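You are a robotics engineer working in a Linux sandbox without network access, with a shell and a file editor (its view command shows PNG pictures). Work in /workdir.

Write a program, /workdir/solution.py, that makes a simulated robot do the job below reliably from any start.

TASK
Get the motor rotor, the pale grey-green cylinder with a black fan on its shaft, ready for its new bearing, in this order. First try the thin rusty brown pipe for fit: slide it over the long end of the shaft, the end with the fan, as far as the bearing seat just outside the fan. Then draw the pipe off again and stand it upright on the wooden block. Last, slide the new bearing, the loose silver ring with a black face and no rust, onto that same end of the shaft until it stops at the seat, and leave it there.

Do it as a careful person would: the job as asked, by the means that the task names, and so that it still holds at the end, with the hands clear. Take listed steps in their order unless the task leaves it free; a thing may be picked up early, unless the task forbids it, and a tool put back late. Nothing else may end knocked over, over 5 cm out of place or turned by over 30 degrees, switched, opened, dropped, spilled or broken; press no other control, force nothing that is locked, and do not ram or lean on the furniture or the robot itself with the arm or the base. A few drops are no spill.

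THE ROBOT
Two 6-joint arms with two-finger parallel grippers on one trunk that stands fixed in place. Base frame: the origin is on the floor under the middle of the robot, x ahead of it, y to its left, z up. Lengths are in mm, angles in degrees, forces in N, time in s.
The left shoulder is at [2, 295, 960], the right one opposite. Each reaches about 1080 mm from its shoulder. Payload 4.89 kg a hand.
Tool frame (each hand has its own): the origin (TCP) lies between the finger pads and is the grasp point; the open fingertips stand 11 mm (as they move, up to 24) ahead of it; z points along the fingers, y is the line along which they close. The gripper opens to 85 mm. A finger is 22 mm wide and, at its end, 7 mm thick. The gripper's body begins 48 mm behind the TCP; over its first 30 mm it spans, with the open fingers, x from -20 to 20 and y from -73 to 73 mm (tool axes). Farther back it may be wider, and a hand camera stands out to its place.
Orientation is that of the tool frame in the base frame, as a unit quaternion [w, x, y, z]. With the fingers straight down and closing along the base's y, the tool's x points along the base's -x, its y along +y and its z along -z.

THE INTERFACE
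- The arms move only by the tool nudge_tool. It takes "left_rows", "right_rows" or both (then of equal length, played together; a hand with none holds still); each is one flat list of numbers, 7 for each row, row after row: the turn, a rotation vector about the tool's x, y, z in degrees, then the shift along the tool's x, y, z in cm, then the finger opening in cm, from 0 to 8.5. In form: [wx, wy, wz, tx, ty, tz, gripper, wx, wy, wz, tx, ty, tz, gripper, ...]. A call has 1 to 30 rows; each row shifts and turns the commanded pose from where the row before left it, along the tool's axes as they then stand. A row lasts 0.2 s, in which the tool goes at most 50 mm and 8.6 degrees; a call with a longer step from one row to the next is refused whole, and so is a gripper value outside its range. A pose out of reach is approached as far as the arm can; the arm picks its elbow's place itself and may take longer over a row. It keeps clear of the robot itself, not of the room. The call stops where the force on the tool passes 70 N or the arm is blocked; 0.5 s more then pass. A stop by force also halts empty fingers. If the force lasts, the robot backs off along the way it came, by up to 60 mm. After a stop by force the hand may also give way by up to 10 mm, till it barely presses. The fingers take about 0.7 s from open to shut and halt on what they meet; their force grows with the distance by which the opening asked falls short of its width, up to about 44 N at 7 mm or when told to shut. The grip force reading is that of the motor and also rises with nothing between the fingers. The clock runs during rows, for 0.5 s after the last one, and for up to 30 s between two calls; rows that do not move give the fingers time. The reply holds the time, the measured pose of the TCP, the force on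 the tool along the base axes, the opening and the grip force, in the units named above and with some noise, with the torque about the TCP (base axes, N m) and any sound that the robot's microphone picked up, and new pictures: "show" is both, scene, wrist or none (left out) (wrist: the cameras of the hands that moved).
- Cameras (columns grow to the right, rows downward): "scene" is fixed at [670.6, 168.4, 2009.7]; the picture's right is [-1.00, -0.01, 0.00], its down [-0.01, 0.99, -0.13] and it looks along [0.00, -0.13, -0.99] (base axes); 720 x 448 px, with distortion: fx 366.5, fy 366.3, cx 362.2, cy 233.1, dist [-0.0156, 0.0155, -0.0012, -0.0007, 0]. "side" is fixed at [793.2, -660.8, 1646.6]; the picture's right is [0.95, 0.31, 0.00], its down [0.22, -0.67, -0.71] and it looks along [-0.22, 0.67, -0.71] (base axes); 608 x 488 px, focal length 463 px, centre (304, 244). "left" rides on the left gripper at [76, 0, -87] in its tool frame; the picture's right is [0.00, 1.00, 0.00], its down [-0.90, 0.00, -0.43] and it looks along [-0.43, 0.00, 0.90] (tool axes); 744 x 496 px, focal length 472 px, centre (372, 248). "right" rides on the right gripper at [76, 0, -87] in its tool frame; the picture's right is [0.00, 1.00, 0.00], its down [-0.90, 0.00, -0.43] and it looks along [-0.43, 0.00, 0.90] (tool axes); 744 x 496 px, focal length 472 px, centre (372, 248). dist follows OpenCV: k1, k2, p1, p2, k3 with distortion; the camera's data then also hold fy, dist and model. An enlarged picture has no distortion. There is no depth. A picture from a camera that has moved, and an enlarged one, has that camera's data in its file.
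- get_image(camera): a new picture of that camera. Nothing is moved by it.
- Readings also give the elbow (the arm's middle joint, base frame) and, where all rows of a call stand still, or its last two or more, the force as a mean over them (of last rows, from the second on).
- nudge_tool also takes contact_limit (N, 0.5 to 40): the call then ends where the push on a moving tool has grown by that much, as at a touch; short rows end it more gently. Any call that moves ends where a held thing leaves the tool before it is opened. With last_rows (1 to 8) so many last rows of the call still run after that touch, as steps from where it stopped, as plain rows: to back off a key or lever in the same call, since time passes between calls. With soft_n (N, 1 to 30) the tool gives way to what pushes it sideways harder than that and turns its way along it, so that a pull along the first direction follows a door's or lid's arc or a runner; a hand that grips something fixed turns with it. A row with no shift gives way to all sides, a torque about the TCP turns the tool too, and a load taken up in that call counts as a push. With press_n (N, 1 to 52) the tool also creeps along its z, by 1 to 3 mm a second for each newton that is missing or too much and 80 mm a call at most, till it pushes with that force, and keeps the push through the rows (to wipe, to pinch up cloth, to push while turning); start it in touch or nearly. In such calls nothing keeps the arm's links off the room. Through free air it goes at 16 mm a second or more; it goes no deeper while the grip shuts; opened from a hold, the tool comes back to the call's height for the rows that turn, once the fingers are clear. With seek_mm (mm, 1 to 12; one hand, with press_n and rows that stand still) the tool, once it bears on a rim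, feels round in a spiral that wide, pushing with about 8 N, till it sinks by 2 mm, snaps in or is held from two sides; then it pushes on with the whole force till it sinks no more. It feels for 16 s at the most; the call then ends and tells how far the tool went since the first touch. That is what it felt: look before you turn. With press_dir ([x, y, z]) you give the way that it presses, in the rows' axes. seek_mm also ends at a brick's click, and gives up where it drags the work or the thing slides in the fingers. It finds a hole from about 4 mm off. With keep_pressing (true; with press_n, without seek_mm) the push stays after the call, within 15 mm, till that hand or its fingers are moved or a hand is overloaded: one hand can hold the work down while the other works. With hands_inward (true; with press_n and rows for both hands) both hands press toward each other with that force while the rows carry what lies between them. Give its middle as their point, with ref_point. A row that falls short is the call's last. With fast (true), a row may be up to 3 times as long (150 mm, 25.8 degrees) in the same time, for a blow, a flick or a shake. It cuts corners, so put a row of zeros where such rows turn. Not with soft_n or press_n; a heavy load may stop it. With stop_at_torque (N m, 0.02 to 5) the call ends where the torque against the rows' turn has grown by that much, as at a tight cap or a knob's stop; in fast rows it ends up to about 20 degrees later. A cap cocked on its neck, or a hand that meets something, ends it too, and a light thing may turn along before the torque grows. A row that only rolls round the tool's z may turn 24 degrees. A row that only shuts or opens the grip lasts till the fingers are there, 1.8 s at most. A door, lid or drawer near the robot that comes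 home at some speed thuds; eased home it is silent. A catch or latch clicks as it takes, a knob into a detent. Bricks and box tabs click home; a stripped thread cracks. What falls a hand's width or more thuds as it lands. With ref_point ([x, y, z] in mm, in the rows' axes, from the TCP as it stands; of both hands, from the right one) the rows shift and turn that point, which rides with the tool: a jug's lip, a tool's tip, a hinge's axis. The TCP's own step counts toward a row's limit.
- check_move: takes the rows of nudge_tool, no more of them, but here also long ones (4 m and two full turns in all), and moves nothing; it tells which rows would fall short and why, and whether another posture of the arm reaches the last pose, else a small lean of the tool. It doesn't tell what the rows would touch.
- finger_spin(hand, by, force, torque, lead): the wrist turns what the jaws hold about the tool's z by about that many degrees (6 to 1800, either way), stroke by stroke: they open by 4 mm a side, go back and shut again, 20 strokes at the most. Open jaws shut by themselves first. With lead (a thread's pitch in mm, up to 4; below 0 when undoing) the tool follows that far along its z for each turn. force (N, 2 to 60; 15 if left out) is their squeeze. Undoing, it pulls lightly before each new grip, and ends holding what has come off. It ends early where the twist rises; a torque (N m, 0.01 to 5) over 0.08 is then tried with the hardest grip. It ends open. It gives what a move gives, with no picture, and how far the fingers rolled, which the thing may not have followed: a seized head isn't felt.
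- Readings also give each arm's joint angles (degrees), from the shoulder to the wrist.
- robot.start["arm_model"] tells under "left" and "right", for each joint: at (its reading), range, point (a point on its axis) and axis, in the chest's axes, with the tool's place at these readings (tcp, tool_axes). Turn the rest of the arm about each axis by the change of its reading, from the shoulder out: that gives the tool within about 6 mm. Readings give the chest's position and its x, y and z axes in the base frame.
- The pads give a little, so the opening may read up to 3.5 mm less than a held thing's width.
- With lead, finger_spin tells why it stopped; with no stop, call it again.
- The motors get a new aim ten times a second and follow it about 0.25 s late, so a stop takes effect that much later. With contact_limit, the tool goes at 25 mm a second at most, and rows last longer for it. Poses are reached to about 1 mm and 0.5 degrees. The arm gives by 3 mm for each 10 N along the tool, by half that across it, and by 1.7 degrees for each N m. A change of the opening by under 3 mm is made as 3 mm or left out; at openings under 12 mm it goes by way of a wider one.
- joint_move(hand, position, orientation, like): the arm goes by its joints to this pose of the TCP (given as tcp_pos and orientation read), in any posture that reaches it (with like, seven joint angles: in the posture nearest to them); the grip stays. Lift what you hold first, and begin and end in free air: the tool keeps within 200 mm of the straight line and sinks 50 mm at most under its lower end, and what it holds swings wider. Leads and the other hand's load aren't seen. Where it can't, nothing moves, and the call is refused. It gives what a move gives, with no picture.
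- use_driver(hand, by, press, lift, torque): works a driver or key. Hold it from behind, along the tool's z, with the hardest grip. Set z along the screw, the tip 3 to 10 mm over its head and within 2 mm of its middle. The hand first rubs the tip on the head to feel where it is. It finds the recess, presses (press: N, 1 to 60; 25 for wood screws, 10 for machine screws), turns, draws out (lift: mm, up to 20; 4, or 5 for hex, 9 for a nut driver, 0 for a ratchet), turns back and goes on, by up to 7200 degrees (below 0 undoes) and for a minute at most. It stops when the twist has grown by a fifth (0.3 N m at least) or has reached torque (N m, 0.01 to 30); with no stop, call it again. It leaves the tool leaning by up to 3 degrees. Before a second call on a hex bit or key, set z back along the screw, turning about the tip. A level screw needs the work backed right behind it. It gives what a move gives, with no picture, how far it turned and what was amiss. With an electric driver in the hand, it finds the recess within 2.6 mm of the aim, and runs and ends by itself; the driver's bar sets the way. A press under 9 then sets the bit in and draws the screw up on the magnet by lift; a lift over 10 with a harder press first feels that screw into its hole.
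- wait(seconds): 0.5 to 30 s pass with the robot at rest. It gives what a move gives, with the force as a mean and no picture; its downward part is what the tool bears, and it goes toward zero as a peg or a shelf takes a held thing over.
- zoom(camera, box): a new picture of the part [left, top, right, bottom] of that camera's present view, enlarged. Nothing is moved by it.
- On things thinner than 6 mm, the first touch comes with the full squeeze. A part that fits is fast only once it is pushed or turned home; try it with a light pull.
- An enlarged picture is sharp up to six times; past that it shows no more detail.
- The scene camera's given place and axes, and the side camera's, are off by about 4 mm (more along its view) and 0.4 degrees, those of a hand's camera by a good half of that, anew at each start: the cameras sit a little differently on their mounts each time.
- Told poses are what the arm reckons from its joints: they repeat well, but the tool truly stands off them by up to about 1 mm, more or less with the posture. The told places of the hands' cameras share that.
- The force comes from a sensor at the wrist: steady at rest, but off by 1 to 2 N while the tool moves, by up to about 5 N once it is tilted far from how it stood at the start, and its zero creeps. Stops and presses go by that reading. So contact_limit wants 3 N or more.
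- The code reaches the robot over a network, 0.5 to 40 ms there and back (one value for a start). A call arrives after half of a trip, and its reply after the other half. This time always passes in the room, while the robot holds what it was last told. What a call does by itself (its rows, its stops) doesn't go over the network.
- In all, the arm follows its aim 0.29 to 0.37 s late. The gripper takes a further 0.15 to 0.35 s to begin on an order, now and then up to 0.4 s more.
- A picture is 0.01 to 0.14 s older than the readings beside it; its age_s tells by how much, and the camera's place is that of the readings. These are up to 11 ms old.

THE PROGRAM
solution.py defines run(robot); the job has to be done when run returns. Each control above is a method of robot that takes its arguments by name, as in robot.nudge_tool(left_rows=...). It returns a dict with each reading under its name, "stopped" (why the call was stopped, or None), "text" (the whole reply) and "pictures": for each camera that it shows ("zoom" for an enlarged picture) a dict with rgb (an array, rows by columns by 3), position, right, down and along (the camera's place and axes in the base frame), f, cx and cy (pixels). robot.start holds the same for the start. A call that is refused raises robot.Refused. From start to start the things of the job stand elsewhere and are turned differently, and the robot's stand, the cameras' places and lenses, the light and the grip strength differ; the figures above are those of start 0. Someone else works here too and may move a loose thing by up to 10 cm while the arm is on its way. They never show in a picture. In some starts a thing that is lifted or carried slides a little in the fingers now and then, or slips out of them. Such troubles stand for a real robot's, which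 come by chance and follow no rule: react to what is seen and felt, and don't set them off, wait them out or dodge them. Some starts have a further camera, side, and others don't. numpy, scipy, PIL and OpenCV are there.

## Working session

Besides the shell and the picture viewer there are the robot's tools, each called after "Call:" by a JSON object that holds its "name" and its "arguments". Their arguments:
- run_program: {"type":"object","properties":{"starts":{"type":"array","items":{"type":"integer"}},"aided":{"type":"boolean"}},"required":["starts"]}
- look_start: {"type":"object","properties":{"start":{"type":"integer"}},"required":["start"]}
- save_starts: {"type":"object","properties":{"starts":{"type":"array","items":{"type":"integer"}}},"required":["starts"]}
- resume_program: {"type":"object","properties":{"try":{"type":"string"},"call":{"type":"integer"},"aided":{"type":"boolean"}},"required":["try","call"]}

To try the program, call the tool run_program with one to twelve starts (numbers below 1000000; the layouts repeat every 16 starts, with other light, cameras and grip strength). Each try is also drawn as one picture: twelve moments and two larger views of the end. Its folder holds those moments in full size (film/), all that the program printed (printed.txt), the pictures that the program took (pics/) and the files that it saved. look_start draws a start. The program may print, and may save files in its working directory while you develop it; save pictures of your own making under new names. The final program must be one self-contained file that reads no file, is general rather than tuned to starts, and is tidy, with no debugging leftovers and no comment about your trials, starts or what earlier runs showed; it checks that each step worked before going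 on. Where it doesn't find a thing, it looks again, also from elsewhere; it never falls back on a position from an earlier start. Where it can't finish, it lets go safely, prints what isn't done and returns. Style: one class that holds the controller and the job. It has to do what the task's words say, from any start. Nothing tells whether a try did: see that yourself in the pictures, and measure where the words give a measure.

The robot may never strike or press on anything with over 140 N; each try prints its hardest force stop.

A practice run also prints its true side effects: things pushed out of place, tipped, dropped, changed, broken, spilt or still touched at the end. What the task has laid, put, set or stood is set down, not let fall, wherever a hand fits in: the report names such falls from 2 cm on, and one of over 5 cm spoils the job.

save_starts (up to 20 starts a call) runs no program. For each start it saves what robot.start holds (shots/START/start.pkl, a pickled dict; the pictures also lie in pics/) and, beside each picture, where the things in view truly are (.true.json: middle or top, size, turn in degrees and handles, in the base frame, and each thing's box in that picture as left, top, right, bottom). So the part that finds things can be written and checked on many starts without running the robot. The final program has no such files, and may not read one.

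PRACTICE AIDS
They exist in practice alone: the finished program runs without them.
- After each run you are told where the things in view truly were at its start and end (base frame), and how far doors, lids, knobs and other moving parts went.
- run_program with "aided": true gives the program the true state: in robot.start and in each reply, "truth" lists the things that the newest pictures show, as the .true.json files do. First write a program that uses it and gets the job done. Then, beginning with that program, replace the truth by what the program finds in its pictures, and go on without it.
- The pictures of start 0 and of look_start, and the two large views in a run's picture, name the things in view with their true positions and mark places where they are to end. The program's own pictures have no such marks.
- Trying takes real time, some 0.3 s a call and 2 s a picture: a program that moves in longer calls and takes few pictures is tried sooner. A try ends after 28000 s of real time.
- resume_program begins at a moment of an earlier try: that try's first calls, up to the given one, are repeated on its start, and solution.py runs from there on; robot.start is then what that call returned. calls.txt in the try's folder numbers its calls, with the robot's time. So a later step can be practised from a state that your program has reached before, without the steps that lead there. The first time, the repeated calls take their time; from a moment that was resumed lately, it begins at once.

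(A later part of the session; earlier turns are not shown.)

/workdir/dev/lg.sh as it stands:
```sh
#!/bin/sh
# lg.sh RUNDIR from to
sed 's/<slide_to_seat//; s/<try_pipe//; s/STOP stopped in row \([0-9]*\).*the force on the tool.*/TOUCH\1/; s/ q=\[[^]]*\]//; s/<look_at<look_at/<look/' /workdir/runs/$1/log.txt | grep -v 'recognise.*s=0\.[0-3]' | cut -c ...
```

Call:
{"name": "run_program", "arguments": {"starts": [3,4,5,6,7,8]}}

```text
start 3: the program ran to its end; ended at 385 s after 175 calls; force stops 0; side effects: none; picture: runs/012_start3/film.png
truly, at the start (base frame, mm): steel drift pipe middle [696.0, -67.0, 873.0], turned 0.0 degrees; front bearing seat top [840.0, -185.0, 922.0], turned -90.0 degrees; hardwood block top [740.0, -300.0, 898.0], turned -90.0 degrees; new bearing middle [926.0, 313.0, 866.0], turned -89.0 degrees; hardwood block middle [740.0, -300.0, 879.0], turned -90.0 degrees
truly, at the end (base frame, mm): steel drift pipe middle [730.0, -300.0, 965.0], turned 113.0 degrees; front bearing seat top [840.0, -185.0, 922.0], turned -90.0 degrees; hardwood block top [740.0, -300.0, 898.0], turned -90.0 degrees; new bearing middle [840.0, -191.0, 923.0], turned 176.0 degrees
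truly, parts that move: upper puller jaw turns from -6 (shut) to 28 (open) degrees: 21 at the start, 21 to 21 on the way, 21 at the end; front puller jaw turns from -6 (shut) to 28 (open) degrees: -0.3 at the start, -0.3 to -0.3 on the way, -0.3 at the end; puller screw turns from -14400 (shut) to 480 (open) degrees: -0 at the start, -0 to -0 on the way, -0 at the end; puller spindle slides from -60 (shut) to 2 (open) mm: 0 at the start, 0 to 0 on the way, 0 at the end; new bearing inner race turns from 0 (shut) to 360 (open) degrees: 0 at the start, -1.4 to 0 on the way, -0.2 at the end; shaft seal box lid turns from 0 (shut) to 150 (open) degrees: -0 at the start, -0 to -0 on the way, -0 at the end; repair kit box lid turns from 0 (shut) to 150 (open) degrees: -0 at the start, -0 to -0 on the way, -0 at the end; bearing box lid turns from 0 (shut) to 150 (open) degrees: -0 at the start, -0 to -0 on the way, -0 at the end
Done: finding the rotor and the block.
Done: trying the pipe on the shaft.
Done: standing the pipe on the block.
Setback: the bearing has left the fingers.
Setback: the bearing has left the fingers.
Done: sliding the bearing to its seat.
Done: seeing that the pipe still stands.

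start 4: the program ran to its end; ended at 318 s after 156 calls; force stops 0; side effects: none; picture: runs/012_start4/film.png
truly, at the start (base frame, mm): steel drift pipe middle [696.0, -117.0, 873.0], turned 0.0 degrees; front bearing seat top [840.0, -235.0, 922.0], turned -90.0 degrees; hardwood block top [740.0, -350.0, 898.0], turned -90.0 degrees; new bearing middle [671.0, 242.0, 866.0], turned 107.0 degrees; hardwood block middle [740.0, -350.0, 879.0], turned -90.0 degrees
truly, at the end (base frame, mm): steel drift pipe middle [731.0, -353.0, 965.0], turned 163.0 degrees; front bearing seat top [840.0, -235.0, 922.0], turned -90.0 degrees; hardwood block top [740.0, -350.0, 898.0], turned -90.0 degrees; new bearing middle [840.0, -241.0, 923.0], turned 1.0 degrees
truly, parts that move: upper puller jaw turns from -6 (shut) to 28 (open) degrees: 21 at the start, 21 to 21 on the way, 21 at the end; front puller jaw turns from -6 (shut) to 28 (open) degrees: -0.3 at the start, -0.3 to -0.3 on the way, -0.3 at the end; puller spindle slides from -60 (shut) to 2 (open) mm: 0 at the start, 0 to 0 on the way, 0 at the end; new bearing inner race turns from 0 (shut) to 360 (open) degrees: 0 at the start, -2.4 to 0.3 on the way, -1.8 at the end; rear puller jaw turns from -6 (shut) to 28 (open) degrees: -0 at the start, -0 to -0 on the way, -0 at the end; puller screw turns from -14400 (shut) to 480 (open) degrees: -0 at the start, -0 to -0 on the way, -0 at the end
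Done: finding the rotor and the block.
Setback: the pipe has left the fingers.
Done: trying the pipe on the shaft.
Done: standing the pipe on the block.
Done: sliding the bearing to its seat.
Done: seeing that the pipe still stands.

start 5: the program crashed; ended at 458 s after 193 calls; force stops 0; side effects: bearing front on the floor; picture: runs/012_start5/film.png
truly, at the start (base frame, mm): steel drift pipe middle [746.0, -17.0, 873.0], turned 0.0 degrees; front bearing seat top [890.0, -135.0, 922.0], turned -90.0 degrees; hardwood block top [790.0, -250.0, 898.0], turned -90.0 degrees; new bearing middle [785.0, 459.0, 866.0], turned -164.0 degrees; new bearing inner race middle [785.0, 459.0, 866.0], turned to 0.0 degrees (shut 0.0, open 360.0)
truly, at the end (base frame, mm): steel drift pipe middle [781.0, -251.0, 965.0], turned -23.0 degrees; front bearing seat top [890.0, -135.0, 922.0], turned -90.0 degrees; hardwood block top [790.0, -250.0, 898.0], turned -90.0 degrees
truly, parts that move: new bearing inner race turns from 0 (shut) to 360 (open) degrees: 0 at the start, 0 to 0 on the way, -0 at the end; upper puller jaw turns from -6 (shut) to 28 (open) degrees: 21 at the start, 21 to 21 on the way, 21 at the end; front puller jaw turns from -6 (shut) to 28 (open) degrees: -0.3 at the start, -0.3 to -0.3 on the way, -0.3 at the end; puller screw turns from -14400 (shut) to 480 (open) degrees: -0 at the start, -0 to -0 on the way, -0 at the end; puller spindle slides from -60 (shut) to 2 (open) mm: 0 at the start, 0 to 0 on the way, 0 at the end; rear puller jaw turns from -6 (shut) to 28 (open) degrees: -0 at the start, -0 to -0 on the way, -0 at the end; shaft seal box lid turns from 0 (shut) to 150 (open) degrees: -0 at the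 start, -0 to -0 on the way, -0 at the end; repair kit box lid turns from 0 (shut) to 150 (open) degrees: -0 at the start, -0 to -0 on the way, -0 at the end
Done: finding the rotor and the block.
Done: trying the pipe on the shaft.
Done: standing the pipe on the block.
Setback: the fingers met something on their way to the bearing.
Setback: the bearing has left the fingers.
Setback: the bearing was not found.
too many looks

start 6: the program ran to its end; ended at 255 s after 120 calls; force stops 0; side effects: none; picture: runs/012_start6/film.png
truly, at the start (base frame, mm): steel drift pipe middle [696.0, -117.0, 873.0], turned 0.0 degrees; front bearing seat top [840.0, -235.0, 922.0], turned -90.0 degrees; hardwood block top [740.0, -350.0, 898.0], turned -90.0 degrees; new bearing middle [735.0, 225.0, 866.0], turned 4.0 degrees; hardwood block middle [740.0, -350.0, 879.0], turned -90.0 degrees
truly, at the end (base frame, mm): steel drift pipe middle [732.0, -352.0, 965.0], turned -34.0 degrees; front bearing seat top [840.0, -235.0, 922.0], turned -90.0 degrees; hardwood block top [740.0, -350.0, 898.0], turned -90.0 degrees; new bearing middle [840.0, -241.0, 923.0], turned -179.0 degrees
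truly, parts that move: upper puller jaw turns from -6 (shut) to 28 (open) degrees: 21 at the start, 21 to 21 on the way, 21 at the end; front puller jaw turns from -6 (shut) to 28 (open) degrees: -0.3 at the start, -0.3 to -0.3 on the way, -0.3 at the end; puller spindle slides from -60 (shut) to 2 (open) mm: 0 at the start, 0 to 0 on the way, 0 at the end; new bearing inner race turns from 0 (shut) to 360 (open) degrees: 0 at the start, -3.4 to 0 on the way, -3.4 at the end; rear puller jaw turns from -6 (shut) to 28 (open) degrees: -0 at the start, -0 to -0 on the way, -0 at the end; ratchet lever turns from -25 (shut) to 25 (open) degrees: -25 at the start, -25 to -25 on the way, -25 at the end; puller screw turns from -14400 (shut) to 480 (open) degrees: -0 at the start, -0 to -0 on the way, -0 at the end
Done: finding the rotor and the block.
Done: trying the pipe on the shaft.
Done: standing the pipe on the block.
Done: sliding the bearing to its seat.
Done: seeing that the pipe still stands.

start 7: the program ran to its end; ended at 250 s after 124 calls; force stops 0; side effects: none; picture: runs/012_start7/film.png
truly, at the start (base frame, mm): steel drift pipe middle [646.0, -67.0, 873.0], turned 0.0 degrees; front bearing seat top [790.0, -185.0, 922.0], turned -90.0 degrees; hardwood block top [690.0, -300.0, 898.0], turned -90.0 degrees; new bearing middle [664.0, 268.0, 866.0], turned 21.0 degrees; hardwood block middle [690.0, -300.0, 879.0], turned -90.0 degrees; new bearing inner race middle [664.0, 268.0, 866.0], turned to 0.0 degrees (shut 0.0, open 360.0)
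truly, at the end (base frame, mm): steel drift pipe middle [681.0, -301.0, 965.0], turned 114.0 degrees; front bearing seat top [790.0, -185.0, 922.0], turned -90.0 degrees; hardwood block top [690.0, -300.0, 898.0], turned -90.0 degrees; new bearing middle [790.0, -192.0, 922.0], turned -66.0 degrees
truly, parts that move: new bearing inner race turns from 0 (shut) to 360 (open) degrees: 0 at the start, -1.7 to 0 on the way, -1.7 at the end; upper puller jaw turns from -6 (shut) to 28 (open) degrees: 21 at the start, 21 to 21 on the way, 21 at the end; front puller jaw turns from -6 (shut) to 28 (open) degrees: -0.3 at the start, -0.3 to -0.3 on the way, -0.3 at the end; puller screw turns from -14400 (shut) to 480 (open) degrees: -0 at the start, -0 to -0 on the way, -0 at the end; puller spindle slides from -60 (shut) to 2 (open) mm: 0 at the start, 0 to 0 on the way, 0 at the end
Done: finding the rotor and the block.
Done: trying the pipe on the shaft.
Done: standing the pipe on the block.
Done: sliding the bearing to its seat.
Done: seeing that the pipe still stands.

start 8: the program ran to its end; ended at 361 s after 166 calls; force stops 0; side effects: none; picture: runs/012_start8/film.png
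truly, at the start (base frame, mm): steel drift pipe middle [746.0, -117.0, 873.0], turned 0.0 degrees; front bearing seat top [890.0, -235.0, 922.0], turned -90.0 degrees; hardwood block top [790.0, -350.0, 898.0], turned -90.0 degrees; new bearing middle [784.0, 487.0, 866.0], turned 144.0 degrees
truly, at the end (base frame, mm): steel drift pipe middle [781.0, -351.0, 965.0], turned -36.0 degrees; front bearing seat top [890.0, -235.0, 922.0], turned -90.0 degrees; hardwood block top [790.0, -350.0, 898.0], turned -90.0 degrees; new bearing middle [890.0, -243.0, 922.0], turned -4.0 degrees
truly, parts that move: upper puller jaw turns from -6 (shut) to 28 (open) degrees: 21 at the start, 21 to 21 on the way, 21 at the end; front puller jaw turns from -6 (shut) to 28 (open) degrees: -0.3 at the start, -0.3 to -0.3 on the way, -0.3 at the end; puller screw turns from -14400 (shut) to 480 (open) degrees: -0 at the start, -0 to -0 on the way, -0 at the end; puller spindle slides from -60 (shut) to 2 (open) mm: 0 at the start, 0 to 0 on the way, 0 at the end; rear puller jaw turns from -6 (shut) to 28 (open) degrees: -0 at the start, -0 to -0 on the way, -0 at the end; new bearing inner race turns from 0 (shut) to 360 (open) degrees: 0 at the start, -7 to 0 on the way, -7 at the end; bearing box lid turns from 0 (shut) to 150 (open) degrees: -0 at the start, -0 to -0 on the way, -0 at the end; repair kit box lid turns from 0 (shut) to 150 (open) degrees: -0 at the start, -0 to -0 on the way, -0 at the end
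Done: finding the rotor and the block.
Done: trying the pipe on the shaft.
Done: standing the pipe on the block.
Setback: the bearing has left the fingers.
Done: sliding the bearing to its seat.
Done: seeing that the pipe still stands.
```

```bash
cd /workdir; dev/lg.sh 012_start5 1 400 | awk '/standing the pipe/{f=1} f' | head -90
```

```text
## Done: standing the pipe on the block. bench 859.5
  like bearing [[785.0, 455.0]]
 148.0 r travel<park<use n=52 at [421.5, -480.5, 1241.0] F=[-0.4, -0.1, -0.1] w=60.5 
 153.1 l travel<look n=22 at [772.2, 461.6, 1096.4] F=[-0.6, 0.1, 0.3] w=85.2 
  like bearing [[786.0, 460.0]]
  fit041 bearing recognise<find<pick s=0.94 at [785.3 459.6 860.5] z [-0.001, 0.0, 1.0] moved [-0.92 -0.35  0.95 -0.02 -0.07]
  fit042 bearing recognise<find<pick s=0.79 at [785.2 459.6 860.3] z [-0.001, 0.0, 1.0] moved [-0.15 -0.   -0.12 -0.   -0.01]
 160.7 l travel<pick<take n=15 at [795.8, 417.7, 934.3] F=[-0.6, 0.8, -0.3] w=60.5 
  fit043 bearing confirm<pick<take s=0.87 at [785.4 459.5 860.1] z [-0.002, 0.0, 1.0] moved [-0.17  0.17 -0.23 -0.01  0.02]
 163.2 l move<pick<take n=1 at [794.1, 427.4, 928.0] F=[-0.4, 0.1, -0.2] w=60.5 
 166.5 l feel<pick<take n=12 at [787.9, 453.7, 894.4] F=[-0.5, 0.1, 0.5] w=60.5 TOUCH12
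## Setback: the fingers met something on their way to the bearing. bench 859.5
 170.2 l feel<get_clear n=15 at [798.7, 411.7, 949.6] F=[-0.4, 0.6, -1.4] w=60.5 
 177.2 l travel<park<use n=30 at [420.0, 481.6, 1240.0] F=[0.0, -0.4, 0.0] w=60.5 
 184.4 r travel<look n=29 at [809.3, -124.2, 1125.0] F=[-0.2, -0.4, 0.5] w=85.2 
  like rotor [[873.0, -122.0], [801.0, -50.0]]
  fit046 rotor recognise<find s=0.69 at [ 890.2 -134.5  921.2] z [0.005, -0.987, 0.16] moved [19.49 -1.58  7.77 -0.12 14.08]
  fit047 rotor recognise<find s=0.71 at [ 890.2 -134.5  921.2] z [0.004, -0.987, 0.161] moved [ 8.11 -1.81  9.19  0.02  8.15]
  fit048 rotor recognise<find s=0.71 at [ 890.3 -134.5  921.2] z [0.004, -0.987, 0.162] moved [-3.34 -1.89  9.41  0.09  2.22]
  fit054 rotor recognise<find s=0.70 at [ 890.3 -134.4  921. ] z [0.005, -0.987, 0.16] moved [ 0.64 -1.28 -0.37  0.05  0.09]
  fit055 rotor recognise<find s=0.70 at [ 890.2 -134.3  921. ] z [0.004, -0.987, 0.16] moved [ 0.02 -0.16 -0.19  0.03 -0.01]
  fit056 rotor recognise<find s=0.70 at [ 890.2 -134.3  921.1] z [0.004, -0.987, 0.161] moved [-0.01 -0.13 -0.17  0.04 -0.01]
  fit057 rotor recognise<find s=0.69 at [ 890.2 -134.3  921.1] z [0.004, -0.987, 0.161] moved [-0.05 -0.09 -0.15  0.05 -0.01]
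  fit058 rotor recognise<find s=0.71 at [ 890.3 -134.3  921. ] z [0.004, -0.987, 0.16] moved [-0.08 -0.04 -0.11  0.03 -0.04]
 200.9 r travel<park<use n=29 at [419.0, -478.8, 1240.4] F=[-0.2, 0.2, -0.3] w=85.2 
 206.6 l travel<look n=22 at [772.7, 467.8, 1097.5] F=[-0.6, -0.2, 0.7] w=85.2 
  like bearing [[837.0, 456.0]]
  fit059 bearing recognise<find<pick s=0.93 at [836.4 456.2 860.1] z [-0.001, 0.0, 1.0] moved [-0.22  0.45  0.57 -0.02 -0.06]
  fit061 bearing recognise<find<pick s=0.85 at [836.2 456.1 860.1] z [-0.001, 0.0, 1.0] moved [-0.19 -0.07  0.02  0.   -0.01]
 215.9 l travel<pick<take n=20 at [836.5, 414.5, 933.6] F=[-0.6, 0.5, -0.3] w=60.5 
  fit062 bearing confirm<pick<take s=0.83 at [836.3 456.  860.7] z [-0.002, 0.0, 1.0] moved [-0.07  0.1   0.59 -0.02  0.02]
 218.5 l move<pick<take n=1 at [835.5, 422.6, 928.8] F=[-0.2, -0.2, -0.1] w=60.5 
 221.6 l feel<pick<take n=12 at [837.1, 450.6, 892.5] F=[-0.8, 0.3, -0.4] w=60.5 
 224.2 l feel<just_off_bench<pick n=17 at [836.7, 450.3, 882.7] F=[-0.5, 0.2, 0.9] w=60.5 TOUCH10
 225.1 l move<pick<take n=1 at [836.5, 451.7, 886.9] F=[-0.3, 0.7, -0.7] w=60.5 
 227.3 l set_fingers<pick<take n=1 at [836.6, 451.6, 886.8] F=[-0.6, 0.8, -0.9] w=39.6 
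 228.6 l move<get_clear<pick n=3 at [836.1, 451.4, 932.3] F=[-0.5, 0.6, -1.3] w=39.6 
  fit063 bearing measure_hold<pick<take s=0.81 at [836.1 456.  905.5] z [-0.0, 0.005, 1.0] moved [ 0.07  0.68 -0.47 -0.    0.  ]
  fit064 bearing measure_hold<pick<take s=0.86 at [836.  456.  905.3] z [-0.0, 0.005, 1.0] moved [ 0.08  0.68 -0.65 -0.    0.  ]
 236.1 l travel<set_down<take n=15 at [858.3, 202.8, 931.0] F=[0.1, 0.8, -0.8] w=39.6 
  fit065 bearing measure_hold<set_down<take s=0.81 at [860.6 207.1 903.8] z [0.0, -0.001, 1.0] moved [ 0.03  0.06 -0.24 -0.   -0.  ]
  fit066 bearing measure_hold<set_down<take s=0.82 at [860.6 207.1 903.7] z [0.0, -0.001, 1.0] moved [ 0.03  0.06 -0.31 -0.   -0.  ]
 239.4 l move<set_down<take n=2 at [859.2, 202.7, 901.0] F=[0.1, 0.4, -1.2] w=39.6 
 242.0 l feel<set_down<take n=17 at [859.2, 203.2, 889.9] F=[-0.3, 0.5, -0.3] w=39.6 TOUCH11
 243.4 l set_fingers<let_go<set_down n=1 at [859.1, 203.0, 890.3] F=[0.1, 0.7, -0.1] w=46.1 
 244.7 l set_fingers<let_go<set_down n=1 at [859.1, 203.0, 890.3] F=[0.0, 0.7, -0.1] w=60.0 
 248.4 l feel<get_clear<let_go n=15 at [837.3, 164.9, 945.9] F=[0.4, 1.0, -0.6] w=60.0 
 254.3 l travel<look n=22 at [814.5, 286.9, 1081.3] F=[0.2, -0.8, 0.5] w=84.7 
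  like bearing [[862.0, 207.0]]
  fit067 bearing recognise<find<pick s=0.87 at [861.5 207.8 859.8] z [-0.001, 0.001, 1.0] moved [-0.    0.39  0.31 -0.05 -0.03]
  fit068 bearing recognise<find<pick s=0.84 at [861.  208.5 861. ] z [-0.0, 0.002, 1.0] moved [ 1.   -0.76 -1.58  0.05  0.09]
  fit069 bearing recognise<find<pick s=0.81 at [861.5 207.9 859.6] z [-0.001, 0.001, 1.0] moved [-0.04  0.09 -0.16  0.   -0.01]
  fit070 bearing recognise<find<pick s=0.78 at [861.1 208.6 860.7] z [-0.0, 0.002, 1.0] moved [-0.02 -0.07 -0.28 -0.01 -0.01]
 264.1 l travel<park<use n=26 at [420.4, 481.2, 1239.0] F=[0.3, -0.2, -0.2] w=84.7 
 277.6 r travel<pick<take n=58 at [839.9, 171.0, 933.1] F=[-1.2, 0.4, 1.1] w=60.5 
  fit071 bearing confirm<pick<take s=0.84 at [860.5 208.2 859.7] z [-0.001, 0.0, 1.0] moved [ 0.99  0.21  0.06 -0.04  0.01]
 280.2 r move<pick<take n=1 at [843.4, 179.9, 927.6] F=[-0.9, 0.6, 1.3] w=60.5 
 283.3 r feel<pick<take n=12 at [857.7, 203.2, 892.7] F=[-1.1, 0.4, 1.1] w=60.5 
 285.9 r feel<just_off_bench<pick n=18 at [857.8, 203.2, 882.0] F=[-0.5, 1.2, 2.6] w=60.5 TOUCH11
 286.9 r move<pick<take n=1 at [857.8, 203.9, 885.8] F=[-1.4, 0.9, 0.9] w=60.5 
 289.1 r set_fingers<pick<take n=1 at [857.8, 203.8, 886.2] F=[-1.0, 0.7, 1.2] w=39.6 
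 290.4 r move<get_clear<pick n=3 at [857.8, 203.8, 931.6] F=[-1.2, 1.1, 0.2] w=39.6 
  fit072 bearing measure_hold<pick<take s=0.81 at [860.1 209.  904.6] z [0.001, 0.002, 1.0] moved [ 0.66 -0.12 -0.69 -0.    0.  ]
  fit073 bearing measure_hold<pick<take s=0.82 at [860.1 209.  904.2] z [0.001, 0.002, 1.0] moved [ 0.67 -0.09 -1.07  0.    0.  ]
 300.4 r travel<travel<sight_shaft n=61 at [642.2, -132.2, 1082.3] F=[0.1, 0.0, 0.7] w=17.5 STOP stopped in row 30 (right hand): the held thing left the tool
## Setback: the bearing has left the fingers. bench 859.5
 305.8 r travel<look n=22 at [797.2, -77.6, 1123.9] F=[0.1, -0.3, 1.2] w=85.2 
  like rotor [[914.0, -126.0], [854.0, -118.0]]
  fit074 rotor recognise<find s=0.67 at [ 890.9 -135.   921.1] z [0.007, -0.987, 0.158] moved [-0.38 -2.16 10.66  0.16 10.27]
  fit075 rotor recognise<find s=0.67 at [ 891. -135.  921.] z [0.006, -0.987, 0.159] moved [-11.85  -2.19  10.04   0.22   4.32]
  fit076 rotor recognise<find s=0.67 at [ 891.2 -135.1  920.7] z [0.006, -0.987, 0.16] moved [-23.09  -2.21   8.24   0.18  -1.64]
  fit083 rotor recognise<find s=0.68 at [ 890.7 -135.   921.3] z [0.007, -0.987, 0.158] moved [18.37 -1.55  8.2   0.14 10.25]
  fit084 rotor recognise<find s=0.69 at [ 891.  -134.9  920.9] z [0.01, -0.988, 0.154] moved [ 0.75 -0.12  0.56  0.32  0.3 ]
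  fit085 rotor recognise<find s=0.69 at [ 890.7 -135.   921.3] z [0.007, -0.988, 0.157] moved [-0.19  0.17  0.1   0.07  0.01]
  fit086 rotor recognise<find s=0.70 at [ 890.7 -135.1  921.3] z [0.006, -0.987, 0.158] moved [-0.32  0.34  0.1   0.07 -0.01]
  fit087 rotor recognise<find s=0.67 at [ 890.4 -135.2  921.7] z [0.005, -0.987, 0.159] moved [-0.8   1.02  0.24  0.05 -0.04]
  fit088 rotor recognise<find s=0.69 at [ 890.7 -135.1  921.4] z [0.007, -0.988, 0.157] moved [-0.09  0.05  0.09  0.07  0.01]
  fit089 rotor recognise<find s=0.68 at [ 890.8 -135.   921.1] z [0.009, -0.988, 0.154] moved [-0.17  0.14  0.09  0.03 -0.03]
 320.8 r travel<look n=17 at [558.6, -135.4, 1275.3] F=[0.8, -0.1, -0.1] w=85.2 
  like bearing []
  like bearing [[785.0, 455.0]]
 328.3 r travel<park<use n=23 at [420.7, -480.8, 1239.2] F=[-0.1, -0.2, 0.1] w=85.2 
 333.4 l travel<look n=22 at [772.1, 462.3, 1096.2] F=[-0.3, -0.3, 0.8] w=84.7 
  like bearing []
 339.8 l travel<park<fixed_views n=22 at [420.7, 480.1, 1240.4] F=[0.2, 0.1, -0.4] w=84.7 
  like bearing []
  like bearing [[514.0, 206.0], [1084.0, -115.0], [749.0, -458.0]]
 344.9 l travel<look n=18 at [501.2, 213.6, 1097.8] F=[-0.4, 0.1, 0.4] w=84.7 
  like bearing []
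 351.1 l travel<park<use n=18 at [418.9, 479.4, 1239.7] F=[-0.2, -0.2, 0.4] w=84.7 
```

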